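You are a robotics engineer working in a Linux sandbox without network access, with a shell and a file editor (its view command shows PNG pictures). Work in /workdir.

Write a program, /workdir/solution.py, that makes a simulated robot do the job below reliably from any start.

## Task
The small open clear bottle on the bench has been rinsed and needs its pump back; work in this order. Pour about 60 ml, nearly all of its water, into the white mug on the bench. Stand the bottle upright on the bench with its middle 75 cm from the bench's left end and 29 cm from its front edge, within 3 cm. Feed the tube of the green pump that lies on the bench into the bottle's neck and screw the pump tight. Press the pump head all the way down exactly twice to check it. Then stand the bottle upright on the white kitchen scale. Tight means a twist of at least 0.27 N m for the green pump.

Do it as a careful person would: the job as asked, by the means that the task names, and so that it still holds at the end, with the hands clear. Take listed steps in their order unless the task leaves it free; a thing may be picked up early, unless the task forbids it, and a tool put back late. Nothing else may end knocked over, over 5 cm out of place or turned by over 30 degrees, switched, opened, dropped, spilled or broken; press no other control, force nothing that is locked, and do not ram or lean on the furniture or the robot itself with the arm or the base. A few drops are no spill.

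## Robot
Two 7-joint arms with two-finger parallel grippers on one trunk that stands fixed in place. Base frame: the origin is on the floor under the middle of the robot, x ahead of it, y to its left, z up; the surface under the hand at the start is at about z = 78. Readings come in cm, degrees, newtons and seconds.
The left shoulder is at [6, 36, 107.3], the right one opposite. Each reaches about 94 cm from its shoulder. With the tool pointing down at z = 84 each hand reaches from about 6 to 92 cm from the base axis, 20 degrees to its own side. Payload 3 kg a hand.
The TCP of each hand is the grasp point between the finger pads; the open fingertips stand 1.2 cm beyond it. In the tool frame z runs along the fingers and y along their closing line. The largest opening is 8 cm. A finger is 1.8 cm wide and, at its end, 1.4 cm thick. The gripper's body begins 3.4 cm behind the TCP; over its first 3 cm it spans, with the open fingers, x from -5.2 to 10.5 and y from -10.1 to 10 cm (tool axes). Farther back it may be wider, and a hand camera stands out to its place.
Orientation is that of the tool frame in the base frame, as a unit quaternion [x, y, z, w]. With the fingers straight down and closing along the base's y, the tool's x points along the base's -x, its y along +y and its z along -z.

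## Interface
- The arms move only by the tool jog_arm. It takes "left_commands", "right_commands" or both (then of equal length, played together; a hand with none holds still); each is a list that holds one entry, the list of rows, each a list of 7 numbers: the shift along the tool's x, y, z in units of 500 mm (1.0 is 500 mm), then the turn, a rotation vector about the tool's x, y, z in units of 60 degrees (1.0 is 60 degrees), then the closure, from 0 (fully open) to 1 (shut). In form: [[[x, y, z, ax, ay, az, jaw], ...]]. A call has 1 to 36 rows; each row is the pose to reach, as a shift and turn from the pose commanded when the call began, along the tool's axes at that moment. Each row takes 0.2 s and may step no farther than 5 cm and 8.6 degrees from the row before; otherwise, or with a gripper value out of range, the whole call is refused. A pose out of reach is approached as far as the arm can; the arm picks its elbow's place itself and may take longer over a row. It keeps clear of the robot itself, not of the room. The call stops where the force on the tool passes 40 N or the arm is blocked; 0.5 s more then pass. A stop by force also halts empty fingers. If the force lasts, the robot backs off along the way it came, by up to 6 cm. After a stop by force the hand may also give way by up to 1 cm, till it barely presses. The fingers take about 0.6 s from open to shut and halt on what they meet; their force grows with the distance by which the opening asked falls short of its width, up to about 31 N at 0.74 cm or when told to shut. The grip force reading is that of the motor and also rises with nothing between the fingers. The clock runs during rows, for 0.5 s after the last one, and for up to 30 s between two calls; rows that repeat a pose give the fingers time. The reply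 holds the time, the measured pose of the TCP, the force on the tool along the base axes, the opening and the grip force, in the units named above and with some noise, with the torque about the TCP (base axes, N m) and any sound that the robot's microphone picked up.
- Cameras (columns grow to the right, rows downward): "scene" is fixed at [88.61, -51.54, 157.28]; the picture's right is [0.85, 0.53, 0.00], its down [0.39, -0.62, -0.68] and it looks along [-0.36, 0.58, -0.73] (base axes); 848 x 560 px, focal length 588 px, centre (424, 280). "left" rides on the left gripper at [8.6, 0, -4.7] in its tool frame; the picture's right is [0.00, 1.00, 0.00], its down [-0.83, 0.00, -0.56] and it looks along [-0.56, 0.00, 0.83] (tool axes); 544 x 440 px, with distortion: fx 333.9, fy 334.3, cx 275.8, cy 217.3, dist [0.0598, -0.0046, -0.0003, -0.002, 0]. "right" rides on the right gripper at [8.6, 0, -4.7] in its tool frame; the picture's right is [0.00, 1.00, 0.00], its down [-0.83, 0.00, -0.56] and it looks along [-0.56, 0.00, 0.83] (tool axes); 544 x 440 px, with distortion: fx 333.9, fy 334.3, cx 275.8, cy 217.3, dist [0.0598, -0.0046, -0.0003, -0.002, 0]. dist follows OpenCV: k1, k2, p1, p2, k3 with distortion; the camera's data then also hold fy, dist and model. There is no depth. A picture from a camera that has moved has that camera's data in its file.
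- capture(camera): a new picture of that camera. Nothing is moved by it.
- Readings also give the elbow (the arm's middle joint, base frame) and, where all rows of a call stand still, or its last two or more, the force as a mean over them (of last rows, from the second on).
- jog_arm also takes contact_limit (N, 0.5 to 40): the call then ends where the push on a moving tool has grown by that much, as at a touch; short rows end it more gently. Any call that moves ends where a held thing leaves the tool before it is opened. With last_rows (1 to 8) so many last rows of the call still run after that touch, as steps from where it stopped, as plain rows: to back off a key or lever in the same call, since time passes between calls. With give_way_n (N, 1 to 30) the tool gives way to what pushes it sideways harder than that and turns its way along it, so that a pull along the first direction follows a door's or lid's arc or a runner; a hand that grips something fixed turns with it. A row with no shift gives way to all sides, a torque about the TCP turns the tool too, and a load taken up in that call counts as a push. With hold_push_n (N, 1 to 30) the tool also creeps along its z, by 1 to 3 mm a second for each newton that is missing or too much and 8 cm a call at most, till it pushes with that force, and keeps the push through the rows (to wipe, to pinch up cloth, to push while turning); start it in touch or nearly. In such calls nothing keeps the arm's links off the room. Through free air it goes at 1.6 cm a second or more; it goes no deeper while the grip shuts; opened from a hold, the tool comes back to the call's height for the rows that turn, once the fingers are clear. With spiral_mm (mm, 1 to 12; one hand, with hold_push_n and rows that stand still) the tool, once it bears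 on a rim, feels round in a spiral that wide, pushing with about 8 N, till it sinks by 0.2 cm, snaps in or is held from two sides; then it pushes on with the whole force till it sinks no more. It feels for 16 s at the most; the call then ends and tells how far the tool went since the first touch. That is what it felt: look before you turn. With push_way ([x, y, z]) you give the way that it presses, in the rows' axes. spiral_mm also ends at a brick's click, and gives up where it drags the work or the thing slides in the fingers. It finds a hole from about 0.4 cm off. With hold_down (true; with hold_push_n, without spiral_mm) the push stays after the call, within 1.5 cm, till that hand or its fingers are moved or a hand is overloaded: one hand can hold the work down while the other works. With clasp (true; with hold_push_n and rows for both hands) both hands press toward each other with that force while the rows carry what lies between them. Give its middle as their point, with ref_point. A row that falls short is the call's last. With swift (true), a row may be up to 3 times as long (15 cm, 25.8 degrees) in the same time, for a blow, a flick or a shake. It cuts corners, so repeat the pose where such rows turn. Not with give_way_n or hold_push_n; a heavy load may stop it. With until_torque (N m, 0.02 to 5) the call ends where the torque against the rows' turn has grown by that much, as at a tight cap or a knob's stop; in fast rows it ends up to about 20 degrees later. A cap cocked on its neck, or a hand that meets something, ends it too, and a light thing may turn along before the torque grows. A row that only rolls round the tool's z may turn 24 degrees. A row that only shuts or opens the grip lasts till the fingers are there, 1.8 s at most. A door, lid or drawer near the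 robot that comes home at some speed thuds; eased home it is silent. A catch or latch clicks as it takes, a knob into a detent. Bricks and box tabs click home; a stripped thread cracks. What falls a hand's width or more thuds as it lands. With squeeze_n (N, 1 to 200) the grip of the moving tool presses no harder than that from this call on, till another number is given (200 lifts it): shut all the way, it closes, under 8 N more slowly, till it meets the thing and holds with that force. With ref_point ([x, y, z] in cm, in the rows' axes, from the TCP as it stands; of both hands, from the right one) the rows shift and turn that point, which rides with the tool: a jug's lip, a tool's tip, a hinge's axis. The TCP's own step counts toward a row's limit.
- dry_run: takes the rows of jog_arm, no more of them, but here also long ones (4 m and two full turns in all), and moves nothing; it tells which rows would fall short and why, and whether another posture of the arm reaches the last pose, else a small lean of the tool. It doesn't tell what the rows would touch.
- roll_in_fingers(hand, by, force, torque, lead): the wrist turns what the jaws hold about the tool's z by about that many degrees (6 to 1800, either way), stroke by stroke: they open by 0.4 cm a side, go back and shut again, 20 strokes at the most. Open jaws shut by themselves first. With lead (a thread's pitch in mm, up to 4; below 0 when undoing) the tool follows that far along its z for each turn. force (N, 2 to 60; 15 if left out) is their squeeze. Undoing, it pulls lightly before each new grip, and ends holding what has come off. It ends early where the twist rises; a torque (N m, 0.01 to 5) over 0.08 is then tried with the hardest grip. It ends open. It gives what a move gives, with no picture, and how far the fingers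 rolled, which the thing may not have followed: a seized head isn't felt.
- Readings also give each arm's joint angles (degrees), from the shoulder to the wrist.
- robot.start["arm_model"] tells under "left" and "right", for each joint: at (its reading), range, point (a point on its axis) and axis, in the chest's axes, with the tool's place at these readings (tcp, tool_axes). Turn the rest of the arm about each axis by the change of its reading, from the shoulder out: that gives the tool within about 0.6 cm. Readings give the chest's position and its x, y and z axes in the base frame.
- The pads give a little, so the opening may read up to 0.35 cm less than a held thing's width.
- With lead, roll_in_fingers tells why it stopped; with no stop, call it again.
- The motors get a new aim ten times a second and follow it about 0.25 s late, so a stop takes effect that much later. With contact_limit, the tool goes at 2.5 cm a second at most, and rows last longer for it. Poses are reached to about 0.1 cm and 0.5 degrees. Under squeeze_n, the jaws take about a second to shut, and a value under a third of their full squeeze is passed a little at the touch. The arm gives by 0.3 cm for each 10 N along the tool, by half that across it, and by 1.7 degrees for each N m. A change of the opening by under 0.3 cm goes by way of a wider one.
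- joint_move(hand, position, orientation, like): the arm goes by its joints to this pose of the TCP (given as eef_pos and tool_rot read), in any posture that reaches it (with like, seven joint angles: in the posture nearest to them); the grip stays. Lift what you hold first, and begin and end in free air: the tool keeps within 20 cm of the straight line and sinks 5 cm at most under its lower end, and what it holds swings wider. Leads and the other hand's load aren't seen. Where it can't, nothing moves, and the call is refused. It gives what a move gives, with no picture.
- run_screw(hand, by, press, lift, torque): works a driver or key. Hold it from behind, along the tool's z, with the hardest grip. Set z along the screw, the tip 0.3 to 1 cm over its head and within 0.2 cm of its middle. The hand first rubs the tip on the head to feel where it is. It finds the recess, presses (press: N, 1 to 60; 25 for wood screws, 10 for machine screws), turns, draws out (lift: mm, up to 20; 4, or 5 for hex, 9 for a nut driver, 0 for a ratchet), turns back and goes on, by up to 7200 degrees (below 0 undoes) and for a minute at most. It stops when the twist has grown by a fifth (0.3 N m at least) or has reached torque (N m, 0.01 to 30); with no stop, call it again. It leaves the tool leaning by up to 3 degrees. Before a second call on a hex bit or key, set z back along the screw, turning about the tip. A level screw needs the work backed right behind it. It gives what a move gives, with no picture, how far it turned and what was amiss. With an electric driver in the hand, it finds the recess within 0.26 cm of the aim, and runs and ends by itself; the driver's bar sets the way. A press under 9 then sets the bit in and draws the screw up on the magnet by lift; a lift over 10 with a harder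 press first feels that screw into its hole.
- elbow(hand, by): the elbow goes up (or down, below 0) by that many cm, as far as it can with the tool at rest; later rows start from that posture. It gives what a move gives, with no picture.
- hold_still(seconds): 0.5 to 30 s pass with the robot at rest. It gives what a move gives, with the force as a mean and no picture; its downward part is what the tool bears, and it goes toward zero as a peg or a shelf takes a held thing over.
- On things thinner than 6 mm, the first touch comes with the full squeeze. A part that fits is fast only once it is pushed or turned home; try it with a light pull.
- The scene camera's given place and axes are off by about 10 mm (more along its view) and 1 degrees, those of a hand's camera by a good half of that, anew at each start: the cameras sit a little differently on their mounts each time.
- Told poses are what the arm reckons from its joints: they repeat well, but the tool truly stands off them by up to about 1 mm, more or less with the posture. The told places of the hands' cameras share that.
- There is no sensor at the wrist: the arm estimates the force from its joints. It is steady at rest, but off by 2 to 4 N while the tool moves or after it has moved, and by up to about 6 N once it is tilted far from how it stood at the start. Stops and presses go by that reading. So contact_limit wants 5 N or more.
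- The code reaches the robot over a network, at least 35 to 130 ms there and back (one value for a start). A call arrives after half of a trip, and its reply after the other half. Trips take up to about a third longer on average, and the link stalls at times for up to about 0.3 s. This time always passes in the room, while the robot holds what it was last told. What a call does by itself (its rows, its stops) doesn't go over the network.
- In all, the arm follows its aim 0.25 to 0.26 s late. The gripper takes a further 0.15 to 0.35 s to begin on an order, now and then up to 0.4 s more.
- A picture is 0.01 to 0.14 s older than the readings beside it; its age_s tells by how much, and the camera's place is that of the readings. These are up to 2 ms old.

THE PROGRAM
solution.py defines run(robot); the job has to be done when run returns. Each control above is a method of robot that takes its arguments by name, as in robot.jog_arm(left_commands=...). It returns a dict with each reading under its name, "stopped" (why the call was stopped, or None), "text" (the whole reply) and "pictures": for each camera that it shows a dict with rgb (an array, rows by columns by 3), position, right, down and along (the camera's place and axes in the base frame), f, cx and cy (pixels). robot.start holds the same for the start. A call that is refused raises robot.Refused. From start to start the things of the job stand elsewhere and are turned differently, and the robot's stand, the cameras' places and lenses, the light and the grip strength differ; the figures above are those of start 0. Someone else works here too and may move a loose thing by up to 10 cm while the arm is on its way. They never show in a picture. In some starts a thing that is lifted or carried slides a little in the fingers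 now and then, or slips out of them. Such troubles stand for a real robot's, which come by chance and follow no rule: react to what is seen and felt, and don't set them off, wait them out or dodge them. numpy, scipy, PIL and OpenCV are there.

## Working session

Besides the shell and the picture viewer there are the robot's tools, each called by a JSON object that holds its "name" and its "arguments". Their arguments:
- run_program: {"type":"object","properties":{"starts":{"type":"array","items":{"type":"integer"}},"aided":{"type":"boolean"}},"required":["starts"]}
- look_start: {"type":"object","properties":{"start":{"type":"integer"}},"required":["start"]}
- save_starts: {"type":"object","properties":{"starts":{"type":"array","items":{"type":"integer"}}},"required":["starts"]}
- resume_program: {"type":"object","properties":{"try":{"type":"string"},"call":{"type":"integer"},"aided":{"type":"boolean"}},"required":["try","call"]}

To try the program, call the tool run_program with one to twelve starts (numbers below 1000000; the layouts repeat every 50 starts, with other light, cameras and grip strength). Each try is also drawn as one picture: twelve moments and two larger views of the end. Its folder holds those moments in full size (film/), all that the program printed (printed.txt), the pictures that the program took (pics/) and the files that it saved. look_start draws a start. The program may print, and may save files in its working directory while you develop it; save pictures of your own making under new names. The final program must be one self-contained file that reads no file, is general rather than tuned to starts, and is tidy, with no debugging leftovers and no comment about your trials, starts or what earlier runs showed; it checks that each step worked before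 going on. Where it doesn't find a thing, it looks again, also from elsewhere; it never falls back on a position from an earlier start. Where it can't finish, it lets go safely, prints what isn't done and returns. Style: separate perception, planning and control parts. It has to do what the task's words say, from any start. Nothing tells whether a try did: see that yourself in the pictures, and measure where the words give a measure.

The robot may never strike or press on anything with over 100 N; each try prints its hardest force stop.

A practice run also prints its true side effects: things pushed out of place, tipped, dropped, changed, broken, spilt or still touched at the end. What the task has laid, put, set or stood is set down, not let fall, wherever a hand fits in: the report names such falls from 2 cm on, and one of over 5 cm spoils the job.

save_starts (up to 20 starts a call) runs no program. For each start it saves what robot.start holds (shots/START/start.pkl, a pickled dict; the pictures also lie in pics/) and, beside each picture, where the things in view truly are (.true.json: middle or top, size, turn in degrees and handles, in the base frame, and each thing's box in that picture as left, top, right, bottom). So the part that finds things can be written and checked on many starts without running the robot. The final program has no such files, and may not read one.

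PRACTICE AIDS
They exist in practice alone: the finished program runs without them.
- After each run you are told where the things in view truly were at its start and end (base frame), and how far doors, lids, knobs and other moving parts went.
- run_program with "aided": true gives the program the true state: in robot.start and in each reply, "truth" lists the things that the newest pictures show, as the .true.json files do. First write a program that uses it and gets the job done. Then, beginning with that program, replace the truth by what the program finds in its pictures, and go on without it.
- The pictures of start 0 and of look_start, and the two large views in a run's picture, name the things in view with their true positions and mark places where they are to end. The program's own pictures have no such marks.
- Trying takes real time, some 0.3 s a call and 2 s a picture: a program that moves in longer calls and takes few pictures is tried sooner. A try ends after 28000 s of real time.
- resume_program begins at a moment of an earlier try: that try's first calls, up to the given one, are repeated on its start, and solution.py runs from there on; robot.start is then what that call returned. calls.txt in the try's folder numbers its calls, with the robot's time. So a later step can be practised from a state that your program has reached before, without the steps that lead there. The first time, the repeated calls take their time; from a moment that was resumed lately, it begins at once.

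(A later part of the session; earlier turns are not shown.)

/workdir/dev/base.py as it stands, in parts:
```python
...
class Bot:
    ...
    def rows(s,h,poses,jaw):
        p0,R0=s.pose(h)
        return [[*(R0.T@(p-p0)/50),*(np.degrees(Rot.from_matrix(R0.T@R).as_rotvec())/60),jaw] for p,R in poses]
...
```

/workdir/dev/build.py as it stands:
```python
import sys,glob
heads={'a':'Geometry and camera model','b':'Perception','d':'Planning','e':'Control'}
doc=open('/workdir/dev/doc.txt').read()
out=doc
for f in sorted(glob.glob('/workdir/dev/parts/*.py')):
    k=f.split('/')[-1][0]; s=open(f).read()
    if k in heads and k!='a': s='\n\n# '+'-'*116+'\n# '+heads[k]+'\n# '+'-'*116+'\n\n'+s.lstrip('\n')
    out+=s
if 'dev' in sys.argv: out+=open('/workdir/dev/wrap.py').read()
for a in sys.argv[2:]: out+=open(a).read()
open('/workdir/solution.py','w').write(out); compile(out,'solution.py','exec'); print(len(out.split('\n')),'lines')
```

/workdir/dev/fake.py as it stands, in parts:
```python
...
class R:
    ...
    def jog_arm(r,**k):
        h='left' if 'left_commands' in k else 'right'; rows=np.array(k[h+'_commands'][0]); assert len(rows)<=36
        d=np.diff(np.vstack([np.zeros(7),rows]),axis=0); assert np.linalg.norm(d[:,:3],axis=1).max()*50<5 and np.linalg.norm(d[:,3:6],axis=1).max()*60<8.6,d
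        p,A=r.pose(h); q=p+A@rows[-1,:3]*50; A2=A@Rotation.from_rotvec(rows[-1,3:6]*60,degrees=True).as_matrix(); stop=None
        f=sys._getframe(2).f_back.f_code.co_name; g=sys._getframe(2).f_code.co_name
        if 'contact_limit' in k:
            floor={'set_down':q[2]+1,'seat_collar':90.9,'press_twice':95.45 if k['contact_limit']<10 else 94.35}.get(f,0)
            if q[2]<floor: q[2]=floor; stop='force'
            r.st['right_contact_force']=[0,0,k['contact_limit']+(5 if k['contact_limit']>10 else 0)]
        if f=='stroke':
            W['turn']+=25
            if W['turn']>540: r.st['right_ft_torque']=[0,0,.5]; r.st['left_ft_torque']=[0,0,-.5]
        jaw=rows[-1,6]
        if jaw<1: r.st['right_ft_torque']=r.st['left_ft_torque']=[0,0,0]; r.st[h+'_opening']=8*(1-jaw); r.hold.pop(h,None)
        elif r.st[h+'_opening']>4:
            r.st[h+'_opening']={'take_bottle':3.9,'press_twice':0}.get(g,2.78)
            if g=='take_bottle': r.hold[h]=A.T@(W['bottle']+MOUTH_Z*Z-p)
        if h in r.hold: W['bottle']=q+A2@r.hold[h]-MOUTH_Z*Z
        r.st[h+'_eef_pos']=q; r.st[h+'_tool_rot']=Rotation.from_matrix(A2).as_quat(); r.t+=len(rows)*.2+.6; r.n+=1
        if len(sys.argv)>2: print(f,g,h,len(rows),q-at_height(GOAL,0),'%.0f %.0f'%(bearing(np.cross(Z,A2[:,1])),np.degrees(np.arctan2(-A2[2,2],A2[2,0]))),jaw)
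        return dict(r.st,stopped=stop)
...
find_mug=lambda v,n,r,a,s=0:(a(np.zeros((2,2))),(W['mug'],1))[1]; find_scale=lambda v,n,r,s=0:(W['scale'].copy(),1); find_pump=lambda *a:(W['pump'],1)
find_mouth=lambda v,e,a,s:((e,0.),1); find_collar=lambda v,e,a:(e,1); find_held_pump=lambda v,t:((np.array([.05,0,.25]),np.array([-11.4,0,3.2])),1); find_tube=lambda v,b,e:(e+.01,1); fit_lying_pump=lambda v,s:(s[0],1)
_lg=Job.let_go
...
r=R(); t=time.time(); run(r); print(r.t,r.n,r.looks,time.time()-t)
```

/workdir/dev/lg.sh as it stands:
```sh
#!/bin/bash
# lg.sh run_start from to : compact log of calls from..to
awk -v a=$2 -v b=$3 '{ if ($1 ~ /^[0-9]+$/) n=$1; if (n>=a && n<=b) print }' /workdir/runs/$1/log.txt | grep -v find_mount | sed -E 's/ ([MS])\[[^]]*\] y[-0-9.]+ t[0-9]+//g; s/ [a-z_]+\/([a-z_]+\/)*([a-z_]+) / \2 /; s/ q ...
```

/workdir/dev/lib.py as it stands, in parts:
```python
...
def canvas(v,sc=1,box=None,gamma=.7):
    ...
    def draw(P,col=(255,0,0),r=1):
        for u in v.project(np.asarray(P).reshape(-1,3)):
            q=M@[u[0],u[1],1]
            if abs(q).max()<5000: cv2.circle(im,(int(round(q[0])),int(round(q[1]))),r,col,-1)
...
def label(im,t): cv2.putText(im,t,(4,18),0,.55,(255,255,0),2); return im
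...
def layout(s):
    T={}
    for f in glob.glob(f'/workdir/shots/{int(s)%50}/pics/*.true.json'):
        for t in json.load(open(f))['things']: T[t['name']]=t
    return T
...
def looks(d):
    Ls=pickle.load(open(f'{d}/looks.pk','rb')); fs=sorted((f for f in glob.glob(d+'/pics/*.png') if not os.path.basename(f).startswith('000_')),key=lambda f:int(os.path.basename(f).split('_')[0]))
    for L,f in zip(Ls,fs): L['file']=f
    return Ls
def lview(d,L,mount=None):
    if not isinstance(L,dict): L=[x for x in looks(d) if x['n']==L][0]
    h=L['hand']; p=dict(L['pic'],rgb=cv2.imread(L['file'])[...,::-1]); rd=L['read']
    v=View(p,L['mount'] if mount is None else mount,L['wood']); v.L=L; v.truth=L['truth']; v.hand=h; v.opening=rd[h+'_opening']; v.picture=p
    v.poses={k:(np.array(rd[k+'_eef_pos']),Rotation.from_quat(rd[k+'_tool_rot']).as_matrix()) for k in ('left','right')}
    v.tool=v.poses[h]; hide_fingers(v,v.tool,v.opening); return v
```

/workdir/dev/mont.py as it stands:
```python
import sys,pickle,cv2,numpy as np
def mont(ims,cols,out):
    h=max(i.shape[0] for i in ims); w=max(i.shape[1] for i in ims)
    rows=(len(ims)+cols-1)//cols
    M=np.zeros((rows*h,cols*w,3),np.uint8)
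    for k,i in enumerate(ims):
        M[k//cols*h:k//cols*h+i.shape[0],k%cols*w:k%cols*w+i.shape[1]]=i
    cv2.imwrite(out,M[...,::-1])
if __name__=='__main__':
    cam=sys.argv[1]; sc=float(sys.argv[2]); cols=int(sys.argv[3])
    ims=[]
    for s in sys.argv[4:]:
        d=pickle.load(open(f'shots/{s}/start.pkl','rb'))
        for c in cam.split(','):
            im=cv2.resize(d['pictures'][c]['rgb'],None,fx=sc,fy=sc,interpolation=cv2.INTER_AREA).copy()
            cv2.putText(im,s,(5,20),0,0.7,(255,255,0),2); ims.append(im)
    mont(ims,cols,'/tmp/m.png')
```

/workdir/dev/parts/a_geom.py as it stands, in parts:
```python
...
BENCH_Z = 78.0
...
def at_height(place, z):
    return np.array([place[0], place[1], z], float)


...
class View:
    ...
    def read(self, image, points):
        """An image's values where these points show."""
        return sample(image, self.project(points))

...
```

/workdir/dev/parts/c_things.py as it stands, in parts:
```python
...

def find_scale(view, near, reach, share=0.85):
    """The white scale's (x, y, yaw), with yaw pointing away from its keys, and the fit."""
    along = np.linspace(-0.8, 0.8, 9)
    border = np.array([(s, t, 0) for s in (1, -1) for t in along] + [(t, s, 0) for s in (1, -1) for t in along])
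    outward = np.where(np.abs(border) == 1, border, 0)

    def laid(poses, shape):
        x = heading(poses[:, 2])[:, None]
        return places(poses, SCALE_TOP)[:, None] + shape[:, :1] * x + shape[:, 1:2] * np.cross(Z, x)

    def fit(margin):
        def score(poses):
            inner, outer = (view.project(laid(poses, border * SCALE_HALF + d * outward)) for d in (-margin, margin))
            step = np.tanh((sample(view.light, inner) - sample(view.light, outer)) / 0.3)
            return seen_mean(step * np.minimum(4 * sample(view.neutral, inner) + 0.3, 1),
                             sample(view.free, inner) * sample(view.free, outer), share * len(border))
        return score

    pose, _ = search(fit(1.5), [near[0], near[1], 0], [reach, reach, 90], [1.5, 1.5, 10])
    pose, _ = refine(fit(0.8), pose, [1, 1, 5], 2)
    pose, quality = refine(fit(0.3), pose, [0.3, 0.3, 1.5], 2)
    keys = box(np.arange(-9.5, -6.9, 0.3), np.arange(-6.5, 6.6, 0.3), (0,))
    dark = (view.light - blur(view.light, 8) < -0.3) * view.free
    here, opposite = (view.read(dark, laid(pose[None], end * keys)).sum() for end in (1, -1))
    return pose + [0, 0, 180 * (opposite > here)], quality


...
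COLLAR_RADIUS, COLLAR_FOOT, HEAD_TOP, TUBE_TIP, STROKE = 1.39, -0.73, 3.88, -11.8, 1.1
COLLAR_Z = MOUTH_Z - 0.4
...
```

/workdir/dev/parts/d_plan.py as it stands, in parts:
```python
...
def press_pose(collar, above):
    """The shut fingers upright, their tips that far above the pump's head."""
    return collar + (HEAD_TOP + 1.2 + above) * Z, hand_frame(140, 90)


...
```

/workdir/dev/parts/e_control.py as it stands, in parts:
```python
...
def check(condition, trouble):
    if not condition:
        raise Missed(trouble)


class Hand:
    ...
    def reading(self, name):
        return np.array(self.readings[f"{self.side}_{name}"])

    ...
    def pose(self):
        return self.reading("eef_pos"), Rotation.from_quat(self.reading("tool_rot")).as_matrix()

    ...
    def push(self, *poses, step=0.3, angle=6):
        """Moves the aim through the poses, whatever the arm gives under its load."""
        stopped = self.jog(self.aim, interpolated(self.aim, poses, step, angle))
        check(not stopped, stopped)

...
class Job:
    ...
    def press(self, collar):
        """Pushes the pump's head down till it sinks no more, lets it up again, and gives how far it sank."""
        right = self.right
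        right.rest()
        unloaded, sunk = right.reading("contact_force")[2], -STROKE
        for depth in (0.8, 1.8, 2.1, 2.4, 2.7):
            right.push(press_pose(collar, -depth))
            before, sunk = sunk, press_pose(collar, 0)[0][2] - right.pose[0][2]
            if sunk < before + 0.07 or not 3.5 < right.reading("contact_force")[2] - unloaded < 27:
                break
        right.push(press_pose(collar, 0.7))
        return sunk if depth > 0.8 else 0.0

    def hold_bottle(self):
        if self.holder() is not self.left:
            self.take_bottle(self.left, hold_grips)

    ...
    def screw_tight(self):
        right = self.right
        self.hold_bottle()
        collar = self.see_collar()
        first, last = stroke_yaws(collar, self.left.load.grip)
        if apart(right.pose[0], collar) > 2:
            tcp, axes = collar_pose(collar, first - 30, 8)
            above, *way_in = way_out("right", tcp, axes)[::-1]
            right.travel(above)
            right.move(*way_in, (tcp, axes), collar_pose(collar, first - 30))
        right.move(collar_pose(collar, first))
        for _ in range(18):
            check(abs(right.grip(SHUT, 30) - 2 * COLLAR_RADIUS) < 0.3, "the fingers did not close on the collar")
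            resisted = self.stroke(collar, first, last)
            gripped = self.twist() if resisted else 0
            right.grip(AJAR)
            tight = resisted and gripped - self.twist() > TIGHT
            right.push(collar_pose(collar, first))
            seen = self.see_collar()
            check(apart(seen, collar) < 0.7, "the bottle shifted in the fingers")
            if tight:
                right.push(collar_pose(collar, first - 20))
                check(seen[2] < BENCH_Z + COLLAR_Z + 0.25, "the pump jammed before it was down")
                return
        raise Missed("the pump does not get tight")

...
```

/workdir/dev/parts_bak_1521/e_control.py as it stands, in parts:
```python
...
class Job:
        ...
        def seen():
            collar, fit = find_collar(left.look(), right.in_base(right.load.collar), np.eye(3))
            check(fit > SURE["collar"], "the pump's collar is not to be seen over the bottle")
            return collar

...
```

```bash
cd /workdir && cat > dev/ed.py <<'EOF'
def sub(path, a, b, count=1):
    s=open(path).read(); assert s.count(a)>=1, (path,a)
    if count==1: assert s.count(a)==1, ('multi',path,a)
    open(path,'w').write(s.replace(a,b))
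def between(path, a, b, new):
    s=open(path).read(); i=s.index(a); j=s.index(b,i+1); open(path,'w').write(s[:i]+new+s[j:])
A='/workdir/dev/parts/a_geom.py'; B='/workdir/dev/parts/b_mount.py'; C='/workdir/dev/parts/c_things.py'; D='/workdir/dev/parts/d_plan.py'; E='/workdir/dev/parts/e_control.py'
EOF
python - <<'EOF'
exec(open('dev/ed.py').read())
between(E,'        unloaded, sunk = right','    def hold_bottle(','''        unloaded, sunk = right.reading("contact_force")[2], [-STROKE]
        for depth in (0.8, 1.8, 2.1, 2.4, 2.7):
            right.push(press_pose(collar, -depth))
            force = right.reading("contact_force")[2] - unloaded
            if force > 3.5:
                sunk.append(press_pose(collar, 0)[0][2] - right.pose[0][2])
            if not 3.5 < force < 27 or sunk[-1] < sunk[-2] + 0.07:
                break
        right.push(press_pose(collar, 0.7))
        return sunk[-1]

''')
sub(E,'''"the bottle shifted in the fingers")
''','''"the bottle shifted in the fingers")
            collar = at_height(collar, seen[2])
''')
sub(E,'check(seen[2] < BENCH_Z + COLLAR_Z + 0.25','check(collar[2] < BENCH_Z + COLLAR_Z + 0.25')
F='dev/fake.py'
sub(F,"((np.array([.05,0,.25]),np.array([-11.4,0,3.2])),1); find_tube=lambda v,b,e:(e+.01,1);","((np.array([.05,0,.25]),13.),1);")
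between(F,"        f=sys._getframe(2)","        if f=='stroke'","""        fr=sys._getframe(1); names=[]
        while fr:
            if isinstance(fr.f_locals.get('self'),Job) and fr.f_code.co_name[0]!='<': names.append(fr.f_code.co_name)
            fr=fr.f_back
        f=g=names[0]
        if 'contact_limit' in k:
            floor={'set_down':q[2]+1,'seat_collar':90.9}.get(f,0)
            if q[2]<floor: q[2]=floor; stop='force'
        if f=='press':
            r.cmd=getattr(r,'cmd',p[2])+(A@rows[-1,:3])[2]*50; d=95.46-r.cmd
            q[2]=r.cmd if d<0 else 95.46-min(1.1,d*.52); r.st['right_contact_force']=[0,0,max(q[2]-r.cmd,0)/.056]
""")
EOF
python dev/fake.py 0 v | tail -75
```

```text
feed_tube feed_tube right 1 [ 0.15 -0.21 90.9 ] 125 14 0.42
screw_tight screw_tight right 1 [ 0.15 -0.2  90.38] 125 14 0.42
screw_tight screw_tight right 1 [ 0.15 -0.2  90.38] 125 14 1.0
stroke stroke right 5 [ 0.06 -0.24 90.36] 103 14 1.0
stroke stroke right 5 [-0.04 -0.25 90.34] 80 14 1.0
stroke stroke right 5 [-0.13 -0.21 90.32] 58 14 1.0
screw_tight screw_tight right 1 [-0.13 -0.21 90.32] 58 14 0.42
screw_tight screw_tight right 12 [ 0.15 -0.2  90.38] 125 14 0.42
screw_tight screw_tight right 1 [ 0.15 -0.2  90.38] 125 14 1.0
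stroke stroke right 5 [ 0.06 -0.24 90.36] 103 14 1.0
stroke stroke right 5 [-0.04 -0.25 90.34] 80 14 1.0
stroke stroke right 5 [-0.13 -0.21 90.32] 58 14 1.0
screw_tight screw_tight right 1 [-0.13 -0.21 90.32] 58 14 0.42
screw_tight screw_tight right 12 [ 0.15 -0.2  90.38] 125 14 0.42
screw_tight screw_tight right 1 [ 0.15 -0.2  90.38] 125 14 1.0
stroke stroke right 5 [ 0.06 -0.24 90.36] 103 14 1.0
stroke stroke right 5 [-0.04 -0.25 90.34] 80 14 1.0
stroke stroke right 5 [-0.13 -0.21 90.32] 58 14 1.0
screw_tight screw_tight right 1 [-0.13 -0.21 90.32] 58 14 0.42
screw_tight screw_tight right 12 [ 0.15 -0.2  90.38] 125 14 0.42
screw_tight screw_tight right 1 [ 0.15 -0.2  90.38] 125 14 1.0
stroke stroke right 5 [ 0.06 -0.24 90.36] 103 14 1.0
stroke stroke right 5 [-0.04 -0.25 90.34] 80 14 1.0
stroke stroke right 5 [-0.13 -0.21 90.32] 58 14 1.0
screw_tight screw_tight right 1 [-0.13 -0.21 90.32] 58 14 0.42
screw_tight screw_tight right 12 [ 0.15 -0.2  90.38] 125 14 0.42
screw_tight screw_tight right 1 [ 0.15 -0.2  90.38] 125 14 1.0
stroke stroke right 5 [ 0.06 -0.24 90.36] 103 14 1.0
stroke stroke right 5 [-0.04 -0.25 90.34] 80 14 1.0
stroke stroke right 5 [-0.13 -0.21 90.32] 58 14 1.0
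screw_tight screw_tight right 1 [-0.13 -0.21 90.32] 58 14 0.42
screw_tight screw_tight right 12 [ 0.15 -0.2  90.38] 125 14 0.42
screw_tight screw_tight right 1 [ 0.15 -0.2  90.38] 125 14 1.0
stroke stroke right 5 [ 0.06 -0.24 90.36] 103 14 1.0
stroke stroke right 5 [-0.04 -0.25 90.34] 80 14 1.0
stroke stroke right 5 [-0.13 -0.21 90.31] 58 14 1.0
screw_tight screw_tight right 1 [-0.13 -0.21 90.31] 58 14 0.42
screw_tight screw_tight right 12 [ 0.15 -0.2  90.38] 125 14 0.42
screw_tight screw_tight right 1 [ 0.15 -0.2  90.38] 125 14 1.0
stroke stroke right 5 [ 0.06 -0.24 90.36] 103 14 1.0
stroke stroke right 5 [-0.04 -0.25 90.33] 80 14 1.0
stroke stroke right 5 [-0.13 -0.21 90.31] 58 14 1.0
screw_tight screw_tight right 1 [-0.13 -0.21 90.31] 58 14 0.42
screw_tight screw_tight right 12 [ 0.15 -0.2  90.38] 125 14 0.42
screw_tight screw_tight right 1 [ 0.15 -0.2  90.38] 125 14 1.0
stroke stroke right 5 [ 0.06 -0.24 90.36] 103 14 1.0
screw_tight screw_tight right 1 [ 0.06 -0.24 90.36] 103 14 0.42
screw_tight screw_tight right 4 [ 0.15 -0.2  90.38] 125 14 0.42
screw_tight screw_tight right 4 [ 0.07 -0.24 90.38] 105 14 0.42
press_twice press_twice right 18 [  0.    -0.   102.46] 140 90 0.42
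press_twice press_twice right 1 [  0.    -0.   102.46] 140 90 1.0
press_twice press_twice right 2 [ 0.   -0.   96.16] 140 90 1.0
press press right 5 [ 0.   -0.   95.04] 140 90 1.0
press press right 4 [ 0.   -0.   94.52] 140 90 1.0
press press right 1 [ 0.   -0.   94.37] 140 90 1.0
press press right 1 [ 0.   -0.   94.36] 140 90 1.0
press press right 11 [ 0.   -0.   96.16] 140 90 1.0
press press right 5 [ 0.   -0.   95.04] 140 90 1.0
press press right 4 [ 0.   -0.   94.52] 140 90 1.0
press press right 1 [ 0.   -0.   94.37] 140 90 1.0
press press right 1 [ 0.   -0.   94.36] 140 90 1.0
press press right 11 [ 0.   -0.   96.16] 140 90 1.0
press_twice press_twice right 2 [  0.    -0.   102.46] 140 90 1.0
stand_on_scale stand_on_scale right 15 [  8.17   0.38 113.28] -124 92 1.0
stand_on_scale stand_on_scale right 2 [  9.33   0.43 114.6 ] -110 92 1.0
lift_bottle lift_bottle left 8 [-0.15  0.26 96.  ] -60 0 1.0
hover hover left 12 [13.65 23.26 88.  ] -60 0 1.0
set_down set_down left 13 [13.65 23.26 86.  ] -60 0 1.0
stand_on_scale stand_on_scale right 1 [  9.33   0.43 114.6 ] -110 92 0.0
stand_on_scale stand_on_scale right 13 [-17. -47. 120.] -180 90 0.0
release_bottle release_bottle left 1 [13.65 23.26 86.  ] -60 0 0.0
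release_bottle release_bottle left 14 [ 14.19  27.48 101.09] -95 56 0.0
put_bottle_back put_bottle_back left 14 [-17.  57. 120.] 180 90 0.0
Done.
240.60000000000008 112 44 0.6816298961639404
```

```bash
cd /workdir && python dev/build.py dev
```

```text
1559 lines
```

{"name": "run_program", "arguments": {"starts": [50,51,55,56,62,68,73,59,61,63], "aided": true}}

```text
start 50: the program ran to its end; ended at 442 s after 299 calls; force stops 0; side effects: none; picture: runs/014_start50/film.png
truly, at the start (base frame, cm): clear bottle middle [55.2, 7.1, 84.4], turned -89.0 degrees; mug middle [87.0, -10.4, 82.7], turned -81.0 degrees; bench top [83.0, -10.0, 78.0], turned -90.0 degrees; green pump head middle [51.0, -19.5, 79.2], slid to -0.0 (shut 0.0, open 1.1); kitchen scale pan top [74.8, 18.0, 79.8], turned -90.0 degrees; green pump middle [59.5, -20.0, 79.4], turned -90.0 degrees; kitchen scale tare button middle [64.4, 12.5, 79.9], slid to -0.0 (shut 0.0, open 0.2); kitchen scale middle [73.0, 18.0, 78.9], turned -90.0 degrees; small funnel middle [83.0, -29.0, 81.6], turned -90.0 degrees
truly, at the end (base frame, cm): clear bottle middle [61.0, -3.7, 84.4], turned -101.0 degrees; mug middle [87.0, -10.4, 82.7], turned -81.0 degrees; bench top [83.0, -10.0, 78.0], turned -90.0 degrees; green pump head middle [60.8, -4.2, 93.6], slid to -0.0 (shut 0.0, open 1.1); kitchen scale pan top [74.8, 18.0, 79.8], turned -90.0 degrees
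truly, parts that move: green pump head slides from 0 (shut) to 11 (open) mm: -0 at the start, -0 to 11 on the way, -0 at the end; kitchen scale tare button slides from 0 (shut) to 2 (open) mm: -0 at the start, -0 to -0 on the way, -0 at the end
Could not stand the bottle on the scale: the scale does not stay in its place
Could not stand the bottle on the scale: the scale does not stay in its place
Could not stand the bottle on the scale: the scale does not stay in its place
Not done: stand the bottle on the scale
t 442.2 calls 299 looks 60

start 51: the program ran to its end; ended at 431 s after 295 calls; force stops 0; side effects: none; picture: runs/014_start51/film.png
truly, at the start (base frame, cm): clear bottle middle [54.7, 16.9, 84.4], turned -17.0 degrees; mug middle [79.6, 3.0, 82.7], turned -3.0 degrees; bench top [83.0, 0.0, 78.0], turned -90.0 degrees; green pump head middle [51.0, -9.5, 79.2], slid to -0.0 (shut 0.0, open 1.1); kitchen scale pan top [74.8, 28.0, 79.8], turned -90.0 degrees; green pump middle [59.5, -10.0, 79.4], turned -90.0 degrees; small funnel middle [83.0, -19.0, 81.6], turned -90.0 degrees; kitchen scale tare button middle [64.4, 22.5, 79.9], slid to -0.0 (shut 0.0, open 0.2); lid middle [102.0, -24.0, 99.0], turned -85.0 degrees
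truly, at the end (base frame, cm): clear bottle middle [72.9, 28.3, 86.2], turned -13.0 degrees; mug middle [79.6, 3.0, 82.7], turned -3.0 degrees; bench top [83.0, 0.0, 78.0], turned -90.0 degrees; green pump head middle [72.8, 27.8, 95.4], slid to -0.0 (shut 0.0, open 1.1); kitchen scale pan top [74.8, 28.0, 79.8], turned -90.0 degrees
truly, parts that move: green pump head slides from 0 (shut) to 11 (open) mm: -0 at the start, -0 to 11 on the way, -0 at the end; kitchen scale tare button slides from 0 (shut) to 2 (open) mm: -0 at the start, -0 to -0 on the way, -0 at the end
Could not stand the bottle on the scale: the scale does not stay in its place
Done.
t 431.0 calls 295 looks 60

start 55: the program ran to its end; ended at 175 s after 107 calls; force stops 0; side effects: none; picture: runs/014_start55/film.png
truly, at the start (base frame, cm): clear bottle middle [60.8, 11.3, 84.4], turned 2.0 degrees; mug middle [82.7, 3.3, 82.7], turned -134.0 degrees; bench top [93.0, -5.0, 78.0], turned -90.0 degrees; green pump head middle [61.0, -14.5, 79.2], slid to -0.0 (shut 0.0, open 1.1); kitchen scale pan top [84.8, 23.0, 79.8], turned -90.0 degrees; green pump middle [69.5, -15.0, 79.4], turned -90.0 degrees
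truly, at the end (base frame, cm): clear bottle middle [70.7, -0.8, 84.4], turned -3.0 degrees; mug middle [82.7, 3.3, 82.7], turned -134.0 degrees; bench top [93.0, -5.0, 78.0], turned -90.0 degrees; green pump head middle [61.0, -14.5, 79.2], slid to -0.0 (shut 0.0, open 1.1); kitchen scale pan top [84.8, 23.0, 79.8], turned -90.0 degrees
truly, parts that move: green pump head slides from 0 (shut) to 11 (open) mm: -0 at the start, -0 to -0 on the way, -0 at the end; kitchen scale tare button slides from 0 (shut) to 2 (open) mm: -0 at the start, -0 to -0 on the way, -0 at the end
Could not stand the bottle on its place: the bottle does not stand where it was let go
Could not stand the bottle on its place: the bottle is not to be seen
Could not stand the bottle on its place: the bottle is not to be seen
Not done: stand the bottle on its place; feed the pump's tube into the neck; screw the pump tight; press the pump twice; stand the bottle on the scale
t 175.0 calls 107 looks 29

start 56: the program ran to its end; ended at 345 s after 235 calls; force stops 0; side effects: none; picture: runs/014_start56/film.png
truly, at the start (base frame, cm): clear bottle middle [52.4, 12.4, 84.4], turned -113.0 degrees; mug middle [79.9, -3.2, 82.7], turned 83.0 degrees; bench top [83.0, -5.0, 78.0], turned -90.0 degrees; green pump head middle [51.0, -14.5, 79.2], slid to -0.0 (shut 0.0, open 1.1); kitchen scale pan top [74.8, 23.0, 79.8], turned -90.0 degrees; green pump middle [59.5, -15.0, 79.4], turned -90.0 degrees; kitchen scale tare button middle [64.4, 17.5, 79.9], slid to -0.0 (shut 0.0, open 0.2)
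truly, at the end (base frame, cm): clear bottle middle [74.8, 23.1, 86.2], turned -116.0 degrees; mug middle [79.9, -3.2, 82.7], turned 83.0 degrees; bench top [83.0, -5.0, 78.0], turned -90.0 degrees; green pump head middle [74.7, 22.6, 95.4], slid to -0.0 (shut 0.0, open 1.1); kitchen scale pan top [74.8, 23.0, 79.8], turned -90.0 degrees
truly, parts that move: green pump head slides from 0 (shut) to 11 (open) mm: -0 at the start, -0 to 11 on the way, -0 at the end; kitchen scale tare button slides from 0 (shut) to 2 (open) mm: -0 at the start, -0 to -0 on the way, -0 at the end
Done.
t 344.8 calls 235 looks 47

start 62: the program ran to its end; ended at 399 s after 281 calls; force stops 0; side effects: none; picture: runs/014_start62/film.png
truly, at the start (base frame, cm): clear bottle middle [58.2, 16.2, 84.4], turned 136.0 degrees; mug middle [76.7, -20.7, 82.7], turned -114.0 degrees; bench top [88.0, 0.0, 78.0], turned -90.0 degrees; green pump head middle [56.0, -9.5, 79.2], slid to -0.0 (shut 0.0, open 1.1); kitchen scale pan top [79.8, 28.0, 79.8], turned -90.0 degrees; green pump middle [64.5, -10.0, 79.4], turned -90.0 degrees; kitchen scale tare button middle [69.4, 22.5, 79.9], slid to -0.0 (shut 0.0, open 0.2)
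truly, at the end (base frame, cm): clear bottle middle [80.4, 28.6, 86.2], turned 138.0 degrees; mug middle [76.7, -20.7, 82.7], turned -114.0 degrees; bench top [88.0, 0.0, 78.0], turned -90.0 degrees; green pump head middle [80.1, 28.2, 95.4], slid to -0.0 (shut 0.0, open 1.1); kitchen scale pan top [79.8, 28.0, 79.8], turned -90.0 degrees
truly, parts that move: green pump head slides from 0 (shut) to 11 (open) mm: -0 at the start, -0 to 11 on the way, -0 at the end; kitchen scale tare button slides from 0 (shut) to 2 (open) mm: -0 at the start, -0 to -0 on the way, -0 at the end; kettle lid turns from 0 (shut) to 82 (open) degrees: -0 at the start, -0 to -0 on the way, -0 at the end; kettle switch turns from 0 (shut) to 14 (open) degrees: 0 at the start, 0 to 0 on the way, 0 at the end
Could not pour the water into the mug: the bottle's neck is not to be seen in the fingers
Done.
t 398.5 calls 281 looks 55

start 68: the program ran to its end; ended at 324 s after 226 calls; force stops 0; side effects: none; picture: runs/014_start68/film.png
truly, at the start (base frame, cm): clear bottle middle [54.3, 9.6, 84.4], turned -85.0 degrees; mug middle [89.4, -4.0, 82.7], turned -85.0 degrees; bench top [83.0, -5.0, 78.0], turned -90.0 degrees; green pump head middle [51.0, -14.5, 79.2], slid to -0.0 (shut 0.0, open 1.1); kitchen scale pan top [74.8, 23.0, 79.8], turned -90.0 degrees; kitchen scale tare button middle [64.4, 17.5, 79.9], slid to -0.0 (shut 0.0, open 0.2); green pump middle [59.5, -15.0, 79.4], turned -90.0 degrees; kettle lid middle [90.0, -58.6, 99.5], turned to -0.0 degrees (shut 0.0, open 82.0); small funnel middle [83.0, -24.0, 81.6], turned -90.0 degrees; kitchen scale middle [73.0, 23.0, 78.9], turned -90.0 degrees; lid middle [102.0, -29.0, 99.0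], turned -85.0 degrees
truly, at the end (base frame, cm): clear bottle middle [75.1, 23.6, 86.2], turned -96.0 degrees; mug middle [89.4, -4.0, 82.7], turned -85.0 degrees; bench top [83.0, -5.0, 78.0], turned -90.0 degrees; green pump head middle [74.8, 23.1, 95.4], slid to -0.0 (shut 0.0, open 1.1)
truly, parts that move: green pump head slides from 0 (shut) to 11 (open) mm: -0 at the start, -0 to 11 on the way, -0 at the end; kitchen scale tare button slides from 0 (shut) to 2 (open) mm: -0 at the start, -0 to -0 on the way, -0 at the end; kettle lid turns from 0 (shut) to 82 (open) degrees: -0 at the start, -0 to -0 on the way, -0 at the end
Done.
t 324.4 calls 226 looks 47

start 73: the program ran to its end; ended at 359 s after 259 calls; force stops 0; side effects: none; picture: runs/014_start73/film.png
truly, at the start (base frame, cm): clear bottle middle [63.4, 16.9, 84.4], turned -157.0 degrees; mug middle [92.9, 11.6, 82.7], turned 162.0 degrees; bench top [93.0, 0.0, 78.0], turned -90.0 degrees; green pump head middle [61.0, -9.5, 79.2], slid to -0.0 (shut 0.0, open 1.1); kitchen scale pan top [84.8, 28.0, 79.8], turned -90.0 degrees; green pump middle [69.5, -10.0, 79.4], turned -90.0 degrees; kitchen scale tare button middle [74.4, 22.5, 79.9], slid to -0.0 (shut 0.0, open 0.2); small funnel middle [93.0, -19.0, 81.6], turned -90.0 degrees
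truly, at the end (base frame, cm): clear bottle middle [83.0, 29.1, 86.2], turned -130.0 degrees; mug middle [92.9, 11.6, 82.7], turned 162.0 degrees; bench top [93.0, 0.0, 78.0], turned -90.0 degrees; green pump head middle [82.9, 28.6, 95.4], slid to -0.0 (shut 0.0, open 1.1); kitchen scale pan top [84.8, 28.0, 79.8], turned -90.0 degrees
truly, parts that move: green pump head slides from 0 (shut) to 11 (open) mm: -0 at the start, -0 to 11 on the way, -0 at the end; kitchen scale tare button slides from 0 (shut) to 2 (open) mm: -0 at the start, -0 to -0 on the way, -0 at the end
Done.
t 359.4 calls 259 looks 51

start 59: the program ran to its end; ended at 402 s after 289 calls; force stops 0; side effects: none; picture: runs/014_start59/film.png
truly, at the start (base frame, cm): clear bottle middle [67.6, 13.7, 84.4], turned -61.0 degrees; mug middle [87.6, -3.4, 82.7], turned 148.0 degrees; bench top [93.0, 0.0, 78.0], turned -90.0 degrees; green pump head middle [61.0, -9.5, 79.2], slid to -0.0 (shut 0.0, open 1.1); kitchen scale pan top [84.8, 28.0, 79.8], turned -90.0 degrees; green pump middle [69.5, -10.0, 79.4], turned -90.0 degrees; kitchen scale tare button middle [74.4, 22.5, 79.9], slid to -0.0 (shut 0.0, open 0.2); kitchen scale middle [83.0, 28.0, 78.9], turned -90.0 degrees
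truly, at the end (base frame, cm): clear bottle middle [84.4, 27.6, 86.2], turned -76.0 degrees; mug middle [87.6, -3.4, 82.7], turned 148.0 degrees; bench top [93.0, 0.0, 78.0], turned -90.0 degrees; green pump head middle [83.9, 27.3, 95.4], slid to -0.0 (shut 0.0, open 1.1); kitchen scale pan top [84.8, 28.0, 79.8], turned -90.0 degrees
truly, parts that move: green pump head slides from 0 (shut) to 11 (open) mm: -0 at the start, -0 to 11 on the way, -0 at the end; kitchen scale tare button slides from 0 (shut) to 2 (open) mm: -0 at the start, -0 to -0 on the way, -0 at the end
Done.
t 401.7 calls 289 looks 53

start 61: the program ran to its end; ended at 376 s after 256 calls; force stops 0; side effects: none; picture: runs/014_start61/film.png
truly, at the start (base frame, cm): clear bottle middle [63.7, 5.5, 84.4], turned -131.0 degrees; mug middle [84.9, -13.4, 82.7], turned 169.0 degrees; bench top [93.0, -10.0, 78.0], turned -90.0 degrees; green pump head middle [61.0, -19.5, 79.2], slid to -0.0 (shut 0.0, open 1.1); kitchen scale pan top [84.8, 18.0, 79.8], turned -90.0 degrees; green pump middle [69.5, -20.0, 79.4], turned -90.0 degrees; kitchen scale tare button middle [74.4, 12.5, 79.9], slid to -0.0 (shut 0.0, open 0.2)
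truly, at the end (base frame, cm): clear bottle middle [85.2, 21.5, 86.2], turned -142.0 degrees; mug middle [84.9, -13.4, 82.7], turned 169.0 degrees; bench top [93.0, -10.0, 78.0], turned -90.0 degrees; green pump head middle [84.8, 21.1, 95.4], slid to -0.0 (shut 0.0, open 1.1); kitchen scale pan top [84.8, 18.0, 79.8], turned -90.0 degrees
truly, parts that move: green pump head slides from 0 (shut) to 11 (open) mm: -0 at the start, -0 to 11 on the way, -0 at the end; kitchen scale tare button slides from 0 (shut) to 2 (open) mm: -0 at the start, -0 to -0 on the way, -0 at the end
Done.
t 376.0 calls 256 looks 51

start 63: the program ran to its end; ended at 471 s after 299 calls; force stops 0; side effects: none; picture: runs/014_start63/film.png
truly, at the start (base frame, cm): clear bottle middle [61.8, 17.3, 84.4], turned 14.0 degrees; mug middle [85.0, -7.1, 82.7], turned -39.0 degrees; bench top [88.0, 0.0, 78.0], turned -90.0 degrees; green pump head middle [56.0, -9.5, 79.2], slid to -0.0 (shut 0.0, open 1.1); kitchen scale pan top [79.8, 28.0, 79.8], turned -90.0 degrees; kitchen scale tare button middle [69.4, 22.5, 79.9], slid to -0.0 (shut 0.0, open 0.2); green pump middle [64.5, -10.0, 79.4], turned -90.0 degrees; kitchen scale middle [78.0, 28.0, 78.9], turned -90.0 degrees
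truly, at the end (base frame, cm): clear bottle middle [64.6, 4.5, 84.4], turned -30.0 degrees; mug middle [85.0, -7.1, 82.7], turned -39.0 degrees; bench top [88.0, 0.0, 78.0], turned -90.0 degrees; green pump head middle [64.2, 4.2, 93.6], slid to -0.0 (shut 0.0, open 1.1); kitchen scale pan top [79.8, 28.0, 79.8], turned -90.0 degrees
truly, parts that move: green pump head slides from 0 (shut) to 11 (open) mm: -0 at the start, -0 to 11 on the way, -0 at the end; kitchen scale tare button slides from 0 (shut) to 2 (open) mm: -0 at the start, -0 to -0 on the way, -0 at the end; kettle lid turns from 0 (shut) to 82 (open) degrees: -0 at the start, -0 to -0 on the way, -0 at the end
Could not stand the bottle on the scale: the scale does not stay in its place
Could not stand the bottle on the scale: the scale does not stay in its place
Could not stand the bottle on the scale: the scale does not stay in its place
Not done: stand the bottle on the scale
t 471.0 calls 299 looks 61
```

```bash
cd /workdir; for s in 50 51 63 61 73 59 56 62 68; do echo == $s; grep -h "find_scale" runs/014_start$s/log.txt | sed -E 's/ \([0-9.]+s\)//; s/ +/ /g; s/find_scale//' | tr '\n' ';'; echo; done; W=170 dev/lg.sh 014_start55 40 107 | grep -E "LOOK|find_|TROUBLE|fit_b"; cat dev/lib.py
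```

```text
== 50
  [72.53 17.91 0. ] 0.97;  [72.68 17.06 -0.75] 0.95;  [75.13 20.06 89. ] 0.76;  [72.78 17.11 -0.5 ] 0.95;  [72.78 17.11 -0.25] 0.95;  [75.08 20.11 89.75] 0.75;  [72.73 17.26 0.25] 0.95;  [72.73 17.11 -0.25] 0.96;  [75.18 19.96 89. ] 0.78;  [72.83 17.16 -0.5 ] 0.95;
== 51
  [72.9 27.79 -0.25] 0.97;  [72.4 27.94 0. ] 0.94;  [75. 30.04 90. ] 0.76;  [72.45 27.84 0. ] 0.95;  [72.45 27.84 0. ] 0.95;  [74.75 30.39 92.25] 0.78;  [74.9 30.09 90.25] 0.77;
== 63
  [77.99 28.02 0. ] 0.98;  [78.14 28.82 0. ] 0.92;  [80.74 31.07 88.5 ] 0.74;  [78.09 28.77 0.25] 0.89;  [78.24 28.92 0. ] 0.92;  [80.69 31.22 89. ] 0.75;  [78.14 28.92 0.75] 0.91;  [78.14 28.92 0. ] 0.92;  [80.74 31.07 89. ] 0.75;  [78.24 28.77 0.25] 0.90;
== 61
  [82.95 18.04 0. ] 0.98;  [83.25 17.84 -0.25] 0.97;  [85.85 20.09 89.75] 0.76;  [85.8 20.29 88.25] 0.72;
== 73
  [82.95 28.26 0.75] 0.98;  [82.6 28.11 -0.5 ] 0.96;  [85.05 30.41 91.5 ] 0.78;  [85.15 30.31 90.75] 0.76;
== 59
  [83.35 28.13 0. ] 0.97;  [82.55 27.93 0. ] 0.94;  [85. 30.33 90.75] 0.76;  [84.95 30.08 90. ] 0.71;
== 56
  [72.48 22.64 0. ] 0.97;  [72.48 22.44 0. ] 0.95;  [74.63 25.29 90.5 ] 0.77;  [74.73 24.89 90. ] 0.76;
== 62
  [77.53 28.15 0. ] 0.98;  [77.83 28.15 -0.25] 0.96;  [80.43 30.25 90.75] 0.75;  [80.38 30.75 91.25] 0.75;
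== 68
  [72.76 22.83 -0.25] 0.98;  [72.76 22.83 0. ] 0.97;  [75.06 25.38 92.75] 0.76;  [75.06 25.53 92.5 ] 0.78;
41 LOOK follow_mouth left B[70.7 -1. 86.5] y-3.0 t1 P[ 69.5 -15. 79.4] y-90.0 t90 H[ 61. -14.5 79.2] now-0.0
 find_mouth [70.81 -0.99 92.89 0.5 ] 0.44
44 LOOK follow_mouth left B[70.7 -0.9 84.4] y-3.0 t0 P[ 69.5 -15. 79.4] y-90.0 t90 H[ 61. -14.5 79.2] now-0.0
 find_mouth [70.71 -0.96 90.72 0.5 ] 0.47
48 LOOK release_bottle left B[70.7 -0.8 84.4] y-3.0 t0 P[ 69.5 -15. 79.4] y-90.0 t90 H[ 61. -14.5 79.2] now-0.0
 find_bottle [ 70.52 -0.96 -10. ] 0.69
!!!!! TROUBLE Missed('the bottle does not stand where it was let go') 
54 LOOK survey left B[70.7 -0.8 84.4] y-3.0 t0 H[ 61. -14.5 79.2] now-0.0
 find_bottle [ 70.4 -0.82 -10. ] 0.35
58 LOOK survey right B[70.7 -0.8 84.4] y-3.0 t0 P[ 69.5 -15. 79.4] y-90.0 t90 H[ 61. -14.5 79.2] now-0.0
 find_bottle [70.24 -1.2 20. ] 0.44
61 LOOK survey right B[70.7 -0.8 84.4] y-3.0 t0 P[ 69.5 -15. 79.4] y-90.0 t90 H[ 61. -14.5 79.2] now-0.0
 find_bottle [ 70.94 -0.55 -15. ] 0.45
65 LOOK survey left B[70.7 -0.8 84.4] y-3.0 t0 H[ 61. -14.5 79.2] now-0.0
 find_bottle [70.77 -1.16 0. ] 0.59
68 LOOK survey left B[70.7 -0.8 84.4] y-3.0 t0 P[ 69.5 -15. 79.4] y-90.0 t90 H[ 61. -14.5 79.2] now-0.0
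 find_bottle [ 71.07 -1.24 -30. ] 0.43
71 LOOK survey left B[70.7 -0.8 84.4] y-3.0 t0 H[ 61. -14.5 79.2] now-0.0
 find_bottle [70.83 -1.51 10. ] 0.54
75 LOOK survey right B[70.7 -0.8 84.4] y-3.0 t0 P[ 69.5 -15. 79.4] y-90.0 t90 H[ 61. -14.5 79.2] now-0.0
 find_bottle [ 41.29 2.91 -50. ] 0.48
78 LOOK survey right B[70.7 -0.8 84.4] y-3.0 t0 H[ 61. -14.5 79.2] now-0.0
 find_bottle [70.17 -2.49 45. ] 0.41
!!!!! TROUBLE Missed('the bottle is not to be seen') 
82 LOOK survey left B[70.7 -0.8 84.4] y-3.0 t0 H[ 61. -14.5 79.2] now-0.0
 find_bottle [71.41 -2.03 65. ] 0.38
86 LOOK survey right B[70.7 -0.8 84.4] y-3.0 t0 P[ 69.5 -15. 79.4] y-90.0 t90 H[ 61. -14.5 79.2] now-0.0
 find_bottle [70.97 -0.39 0. ] 0.48
89 LOOK survey right B[70.7 -0.8 84.4] y-3.0 t0 P[ 69.5 -15. 79.4] y-90.0 t90 H[ 61. -14.5 79.2] now-0.0
 find_bottle [ 70.96 -0.53 -15. ] 0.42
93 LOOK survey left B[70.7 -0.8 84.4] y-3.0 t0 H[ 61. -14.5 79.2] now-0.0
 find_bottle [70.81 -1.27 0. ] 0.58
96 LOOK survey left B[70.7 -0.8 84.4] y-3.0 t0 P[ 69.5 -15. 79.4] y-90.0 t90 H[ 61. -14.5 79.2] now-0.0
 find_bottle [41.82 -5.73 35. ] 0.37
99 LOOK survey left B[70.7 -0.8 84.4] y-3.0 t0 H[ 61. -14.5 79.2] now-0.0
 find_bottle [70.79 -1.51 0. ] 0.56
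103 LOOK survey right B[70.7 -0.8 84.4] y-3.0 t0 P[ 69.5 -15. 79.4] y-90.0 t90 H[ 61. -14.5 79.2] now-0.0
 find_bottle [ 41.41 2.91 -50. ] 0.49
106 LOOK survey right B[70.7 -0.8 84.4] y-3.0 t0 H[ 61. -14.5 79.2] now-0.0
 find_bottle [70.17 -2.44 40. ] 0.42
!!!!! TROUBLE Missed('the bottle is not to be seen') 
import sys,pickle,glob,os,time
sys.path.insert(0,'/workdir/dev')
from mont import mont
for _f in sorted(glob.glob('/workdir/dev/parts/*.py')): exec(compile(open(_f).read(),_f,'exec'))
np.set_printoptions(precision=2,suppress=True,linewidth=200)
def raw(d,n):
    r=pickle.load(open(f'{d}/{n}.pkl','rb')); rd=r['read']; p=r['pic']
    h='left' if np.linalg.norm(p['position']-np.array(rd['left_eef_pos']))<11 else 'right'
    R=Rotation.from_quat(rd[h+'_tool_rot']).as_matrix()
    return p,h,(np.array(p['position'])-R@[8.56,0,-4.67],R),rd[h+'_opening'],r['truth']
_M={}
def mounts(d):
    if d not in _M:
        f=d+'/mounts.pk'
        if not os.path.exists(f):
            S={'left':[],'right':[]}
            for g in sorted(glob.glob(d+'/*.pkl')):
                try: p,h,pose,op,_=raw(d,os.path.basename(g)[:-4])
                except Exception: continue
                if op>7.8 and 'fy' in p: S[h].append((p,pose,op))
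            pickle.dump({h:find_mount(S[h][:4])[0] for h in S if S[h]},open(f,'wb'))
        _M[d]=pickle.load(open(f,'rb'))
    return _M[d]
def view(d,n,md=None):
    p,h,pose,op,T=raw(d,n); v=View(p,mounts(md or d)[h]); v.tool=pose; v.truth=T; v.hand=h; v.opening=op; return v
def canvas(v,sc=1,box=None,gamma=.7):
    u0,v0,u1,v1=box or (0,0,v.rgb.shape[1],v.rgb.shape[0])
    M=np.array([[sc,0,(.5-u0)*sc-.5],[0,sc,(.5-v0)*sc-.5]])
    im=cv2.warpAffine((255*(v.rgb/255)**gamma).astype(np.uint8),M,(int((u1-u0)*sc),int((v1-v0)*sc)),flags=cv2.INTER_CUBIC)
    def draw(P,col=(255,0,0),r=1):
        for u in v.project(np.asarray(P).reshape(-1,3)):
            q=M@[u[0],u[1],1]
            if abs(q).max()<5000: cv2.circle(im,(int(round(q[0])),int(round(q[1]))),r,col,-1)
    return im,draw
def label(im,t): cv2.putText(im,t,(4,18),0,.55,(255,255,0),2); return im
R9=sorted(glob.glob('/workdir/runs/009*'))
import json
def layout(s):
    T={}
    for f in glob.glob(f'/workdir/shots/{int(s)%50}/pics/*.true.json'):
        for t in json.load(open(f))['things']: T[t['name']]=t
    return T
def shot(s,c): return pickle.load(open(f'/workdir/shots/{s}/start.pkl','rb'))['pictures'][c]
def view(d,n,md=None,wood=None):
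    p,h,pose,op,T=raw(d,n); v=View(p,mounts(md or d)[h],wood); v.tool=pose; v.truth=T; v.hand=h; v.opening=op; hide_fingers(v,pose,op); return v
def looks(d):
    Ls=pickle.load(open(f'{d}/looks.pk','rb')); fs=sorted((f for f in glob.glob(d+'/pics/*.png') if not os.path.basename(f).startswith('000_')),key=lambda f:int(os.path.basename(f).split('_')[0]))
    for L,f in zip(Ls,fs): L['file']=f
    return Ls
def lview(d,L,mount=None):
    if not isinstance(L,dict): L=[x for x in looks(d) if x['n']==L][0]
    h=L['hand']; p=dict(L['pic'],rgb=cv2.imread(L['file'])[...,::-1]); rd=L['read']
    v=View(p,L['mount'] if mount is None else mount,L['wood']); v.L=L; v.truth=L['truth']; v.hand=h; v.opening=rd[h+'_opening']; v.picture=p
    v.poses={k:(np.array(rd[k+'_eef_pos']),Rotation.from_quat(rd[k+'_tool_rot']).as_matrix()) for k in ('left','right')}
    v.tool=v.poses[h]; hide_fingers(v,v.tool,v.opening); return v
```

```bash
cd /workdir && cat dev/mont.py && cat > /tmp/v.py <<'EOF'
exec(open('/workdir/dev/lib.py').read())
ims=[]
for s,k in ((50,0),(50,1),(61,1)):
    d=f'runs/014_start{s}'; Ls=[L for L in looks(d) if L['where']=='stand_on_scale']
    v=lview(d,Ls[k]); im,draw=canvas(v); 
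    S=np.array(layout(s)['kitchen scale']['centre']); draw(at_height(S,79.8)+box((-11,11),(-8.5,8.5),(0,)),r=3)
    ims.append(label(im,f'{s} {Ls[k]["n"]}'))
for n in (48,54,65):
    v=lview('runs/014_start55',n); im,draw=canvas(v); ims.append(label(im,f'55 {n} wood {v.wood:.2f}'))
cv2.imwrite('/tmp/m.png',np.vstack([np.hstack(ims[:3]),np.hstack(ims[3:])])[...,::-1])
EOF
python /tmp/v.py
```

```text
import sys,pickle,cv2,numpy as np
def mont(ims,cols,out):
    h=max(i.shape[0] for i in ims); w=max(i.shape[1] for i in ims)
    rows=(len(ims)+cols-1)//cols
    M=np.zeros((rows*h,cols*w,3),np.uint8)
    for k,i in enumerate(ims):
        M[k//cols*h:k//cols*h+i.shape[0],k%cols*w:k%cols*w+i.shape[1]]=i
    cv2.imwrite(out,M[...,::-1])
if __name__=='__main__':
    cam=sys.argv[1]; sc=float(sys.argv[2]); cols=int(sys.argv[3])
    ims=[]
    for s in sys.argv[4:]:
        d=pickle.load(open(f'shots/{s}/start.pkl','rb'))
        for c in cam.split(','):
            im=cv2.resize(d['pictures'][c]['rgb'],None,fx=sc,fy=sc,interpolation=cv2.INTER_AREA).copy()
            cv2.putText(im,s,(5,20),0,0.7,(255,255,0),2); ims.append(im)
    mont(ims,cols,'/tmp/m.png')
```

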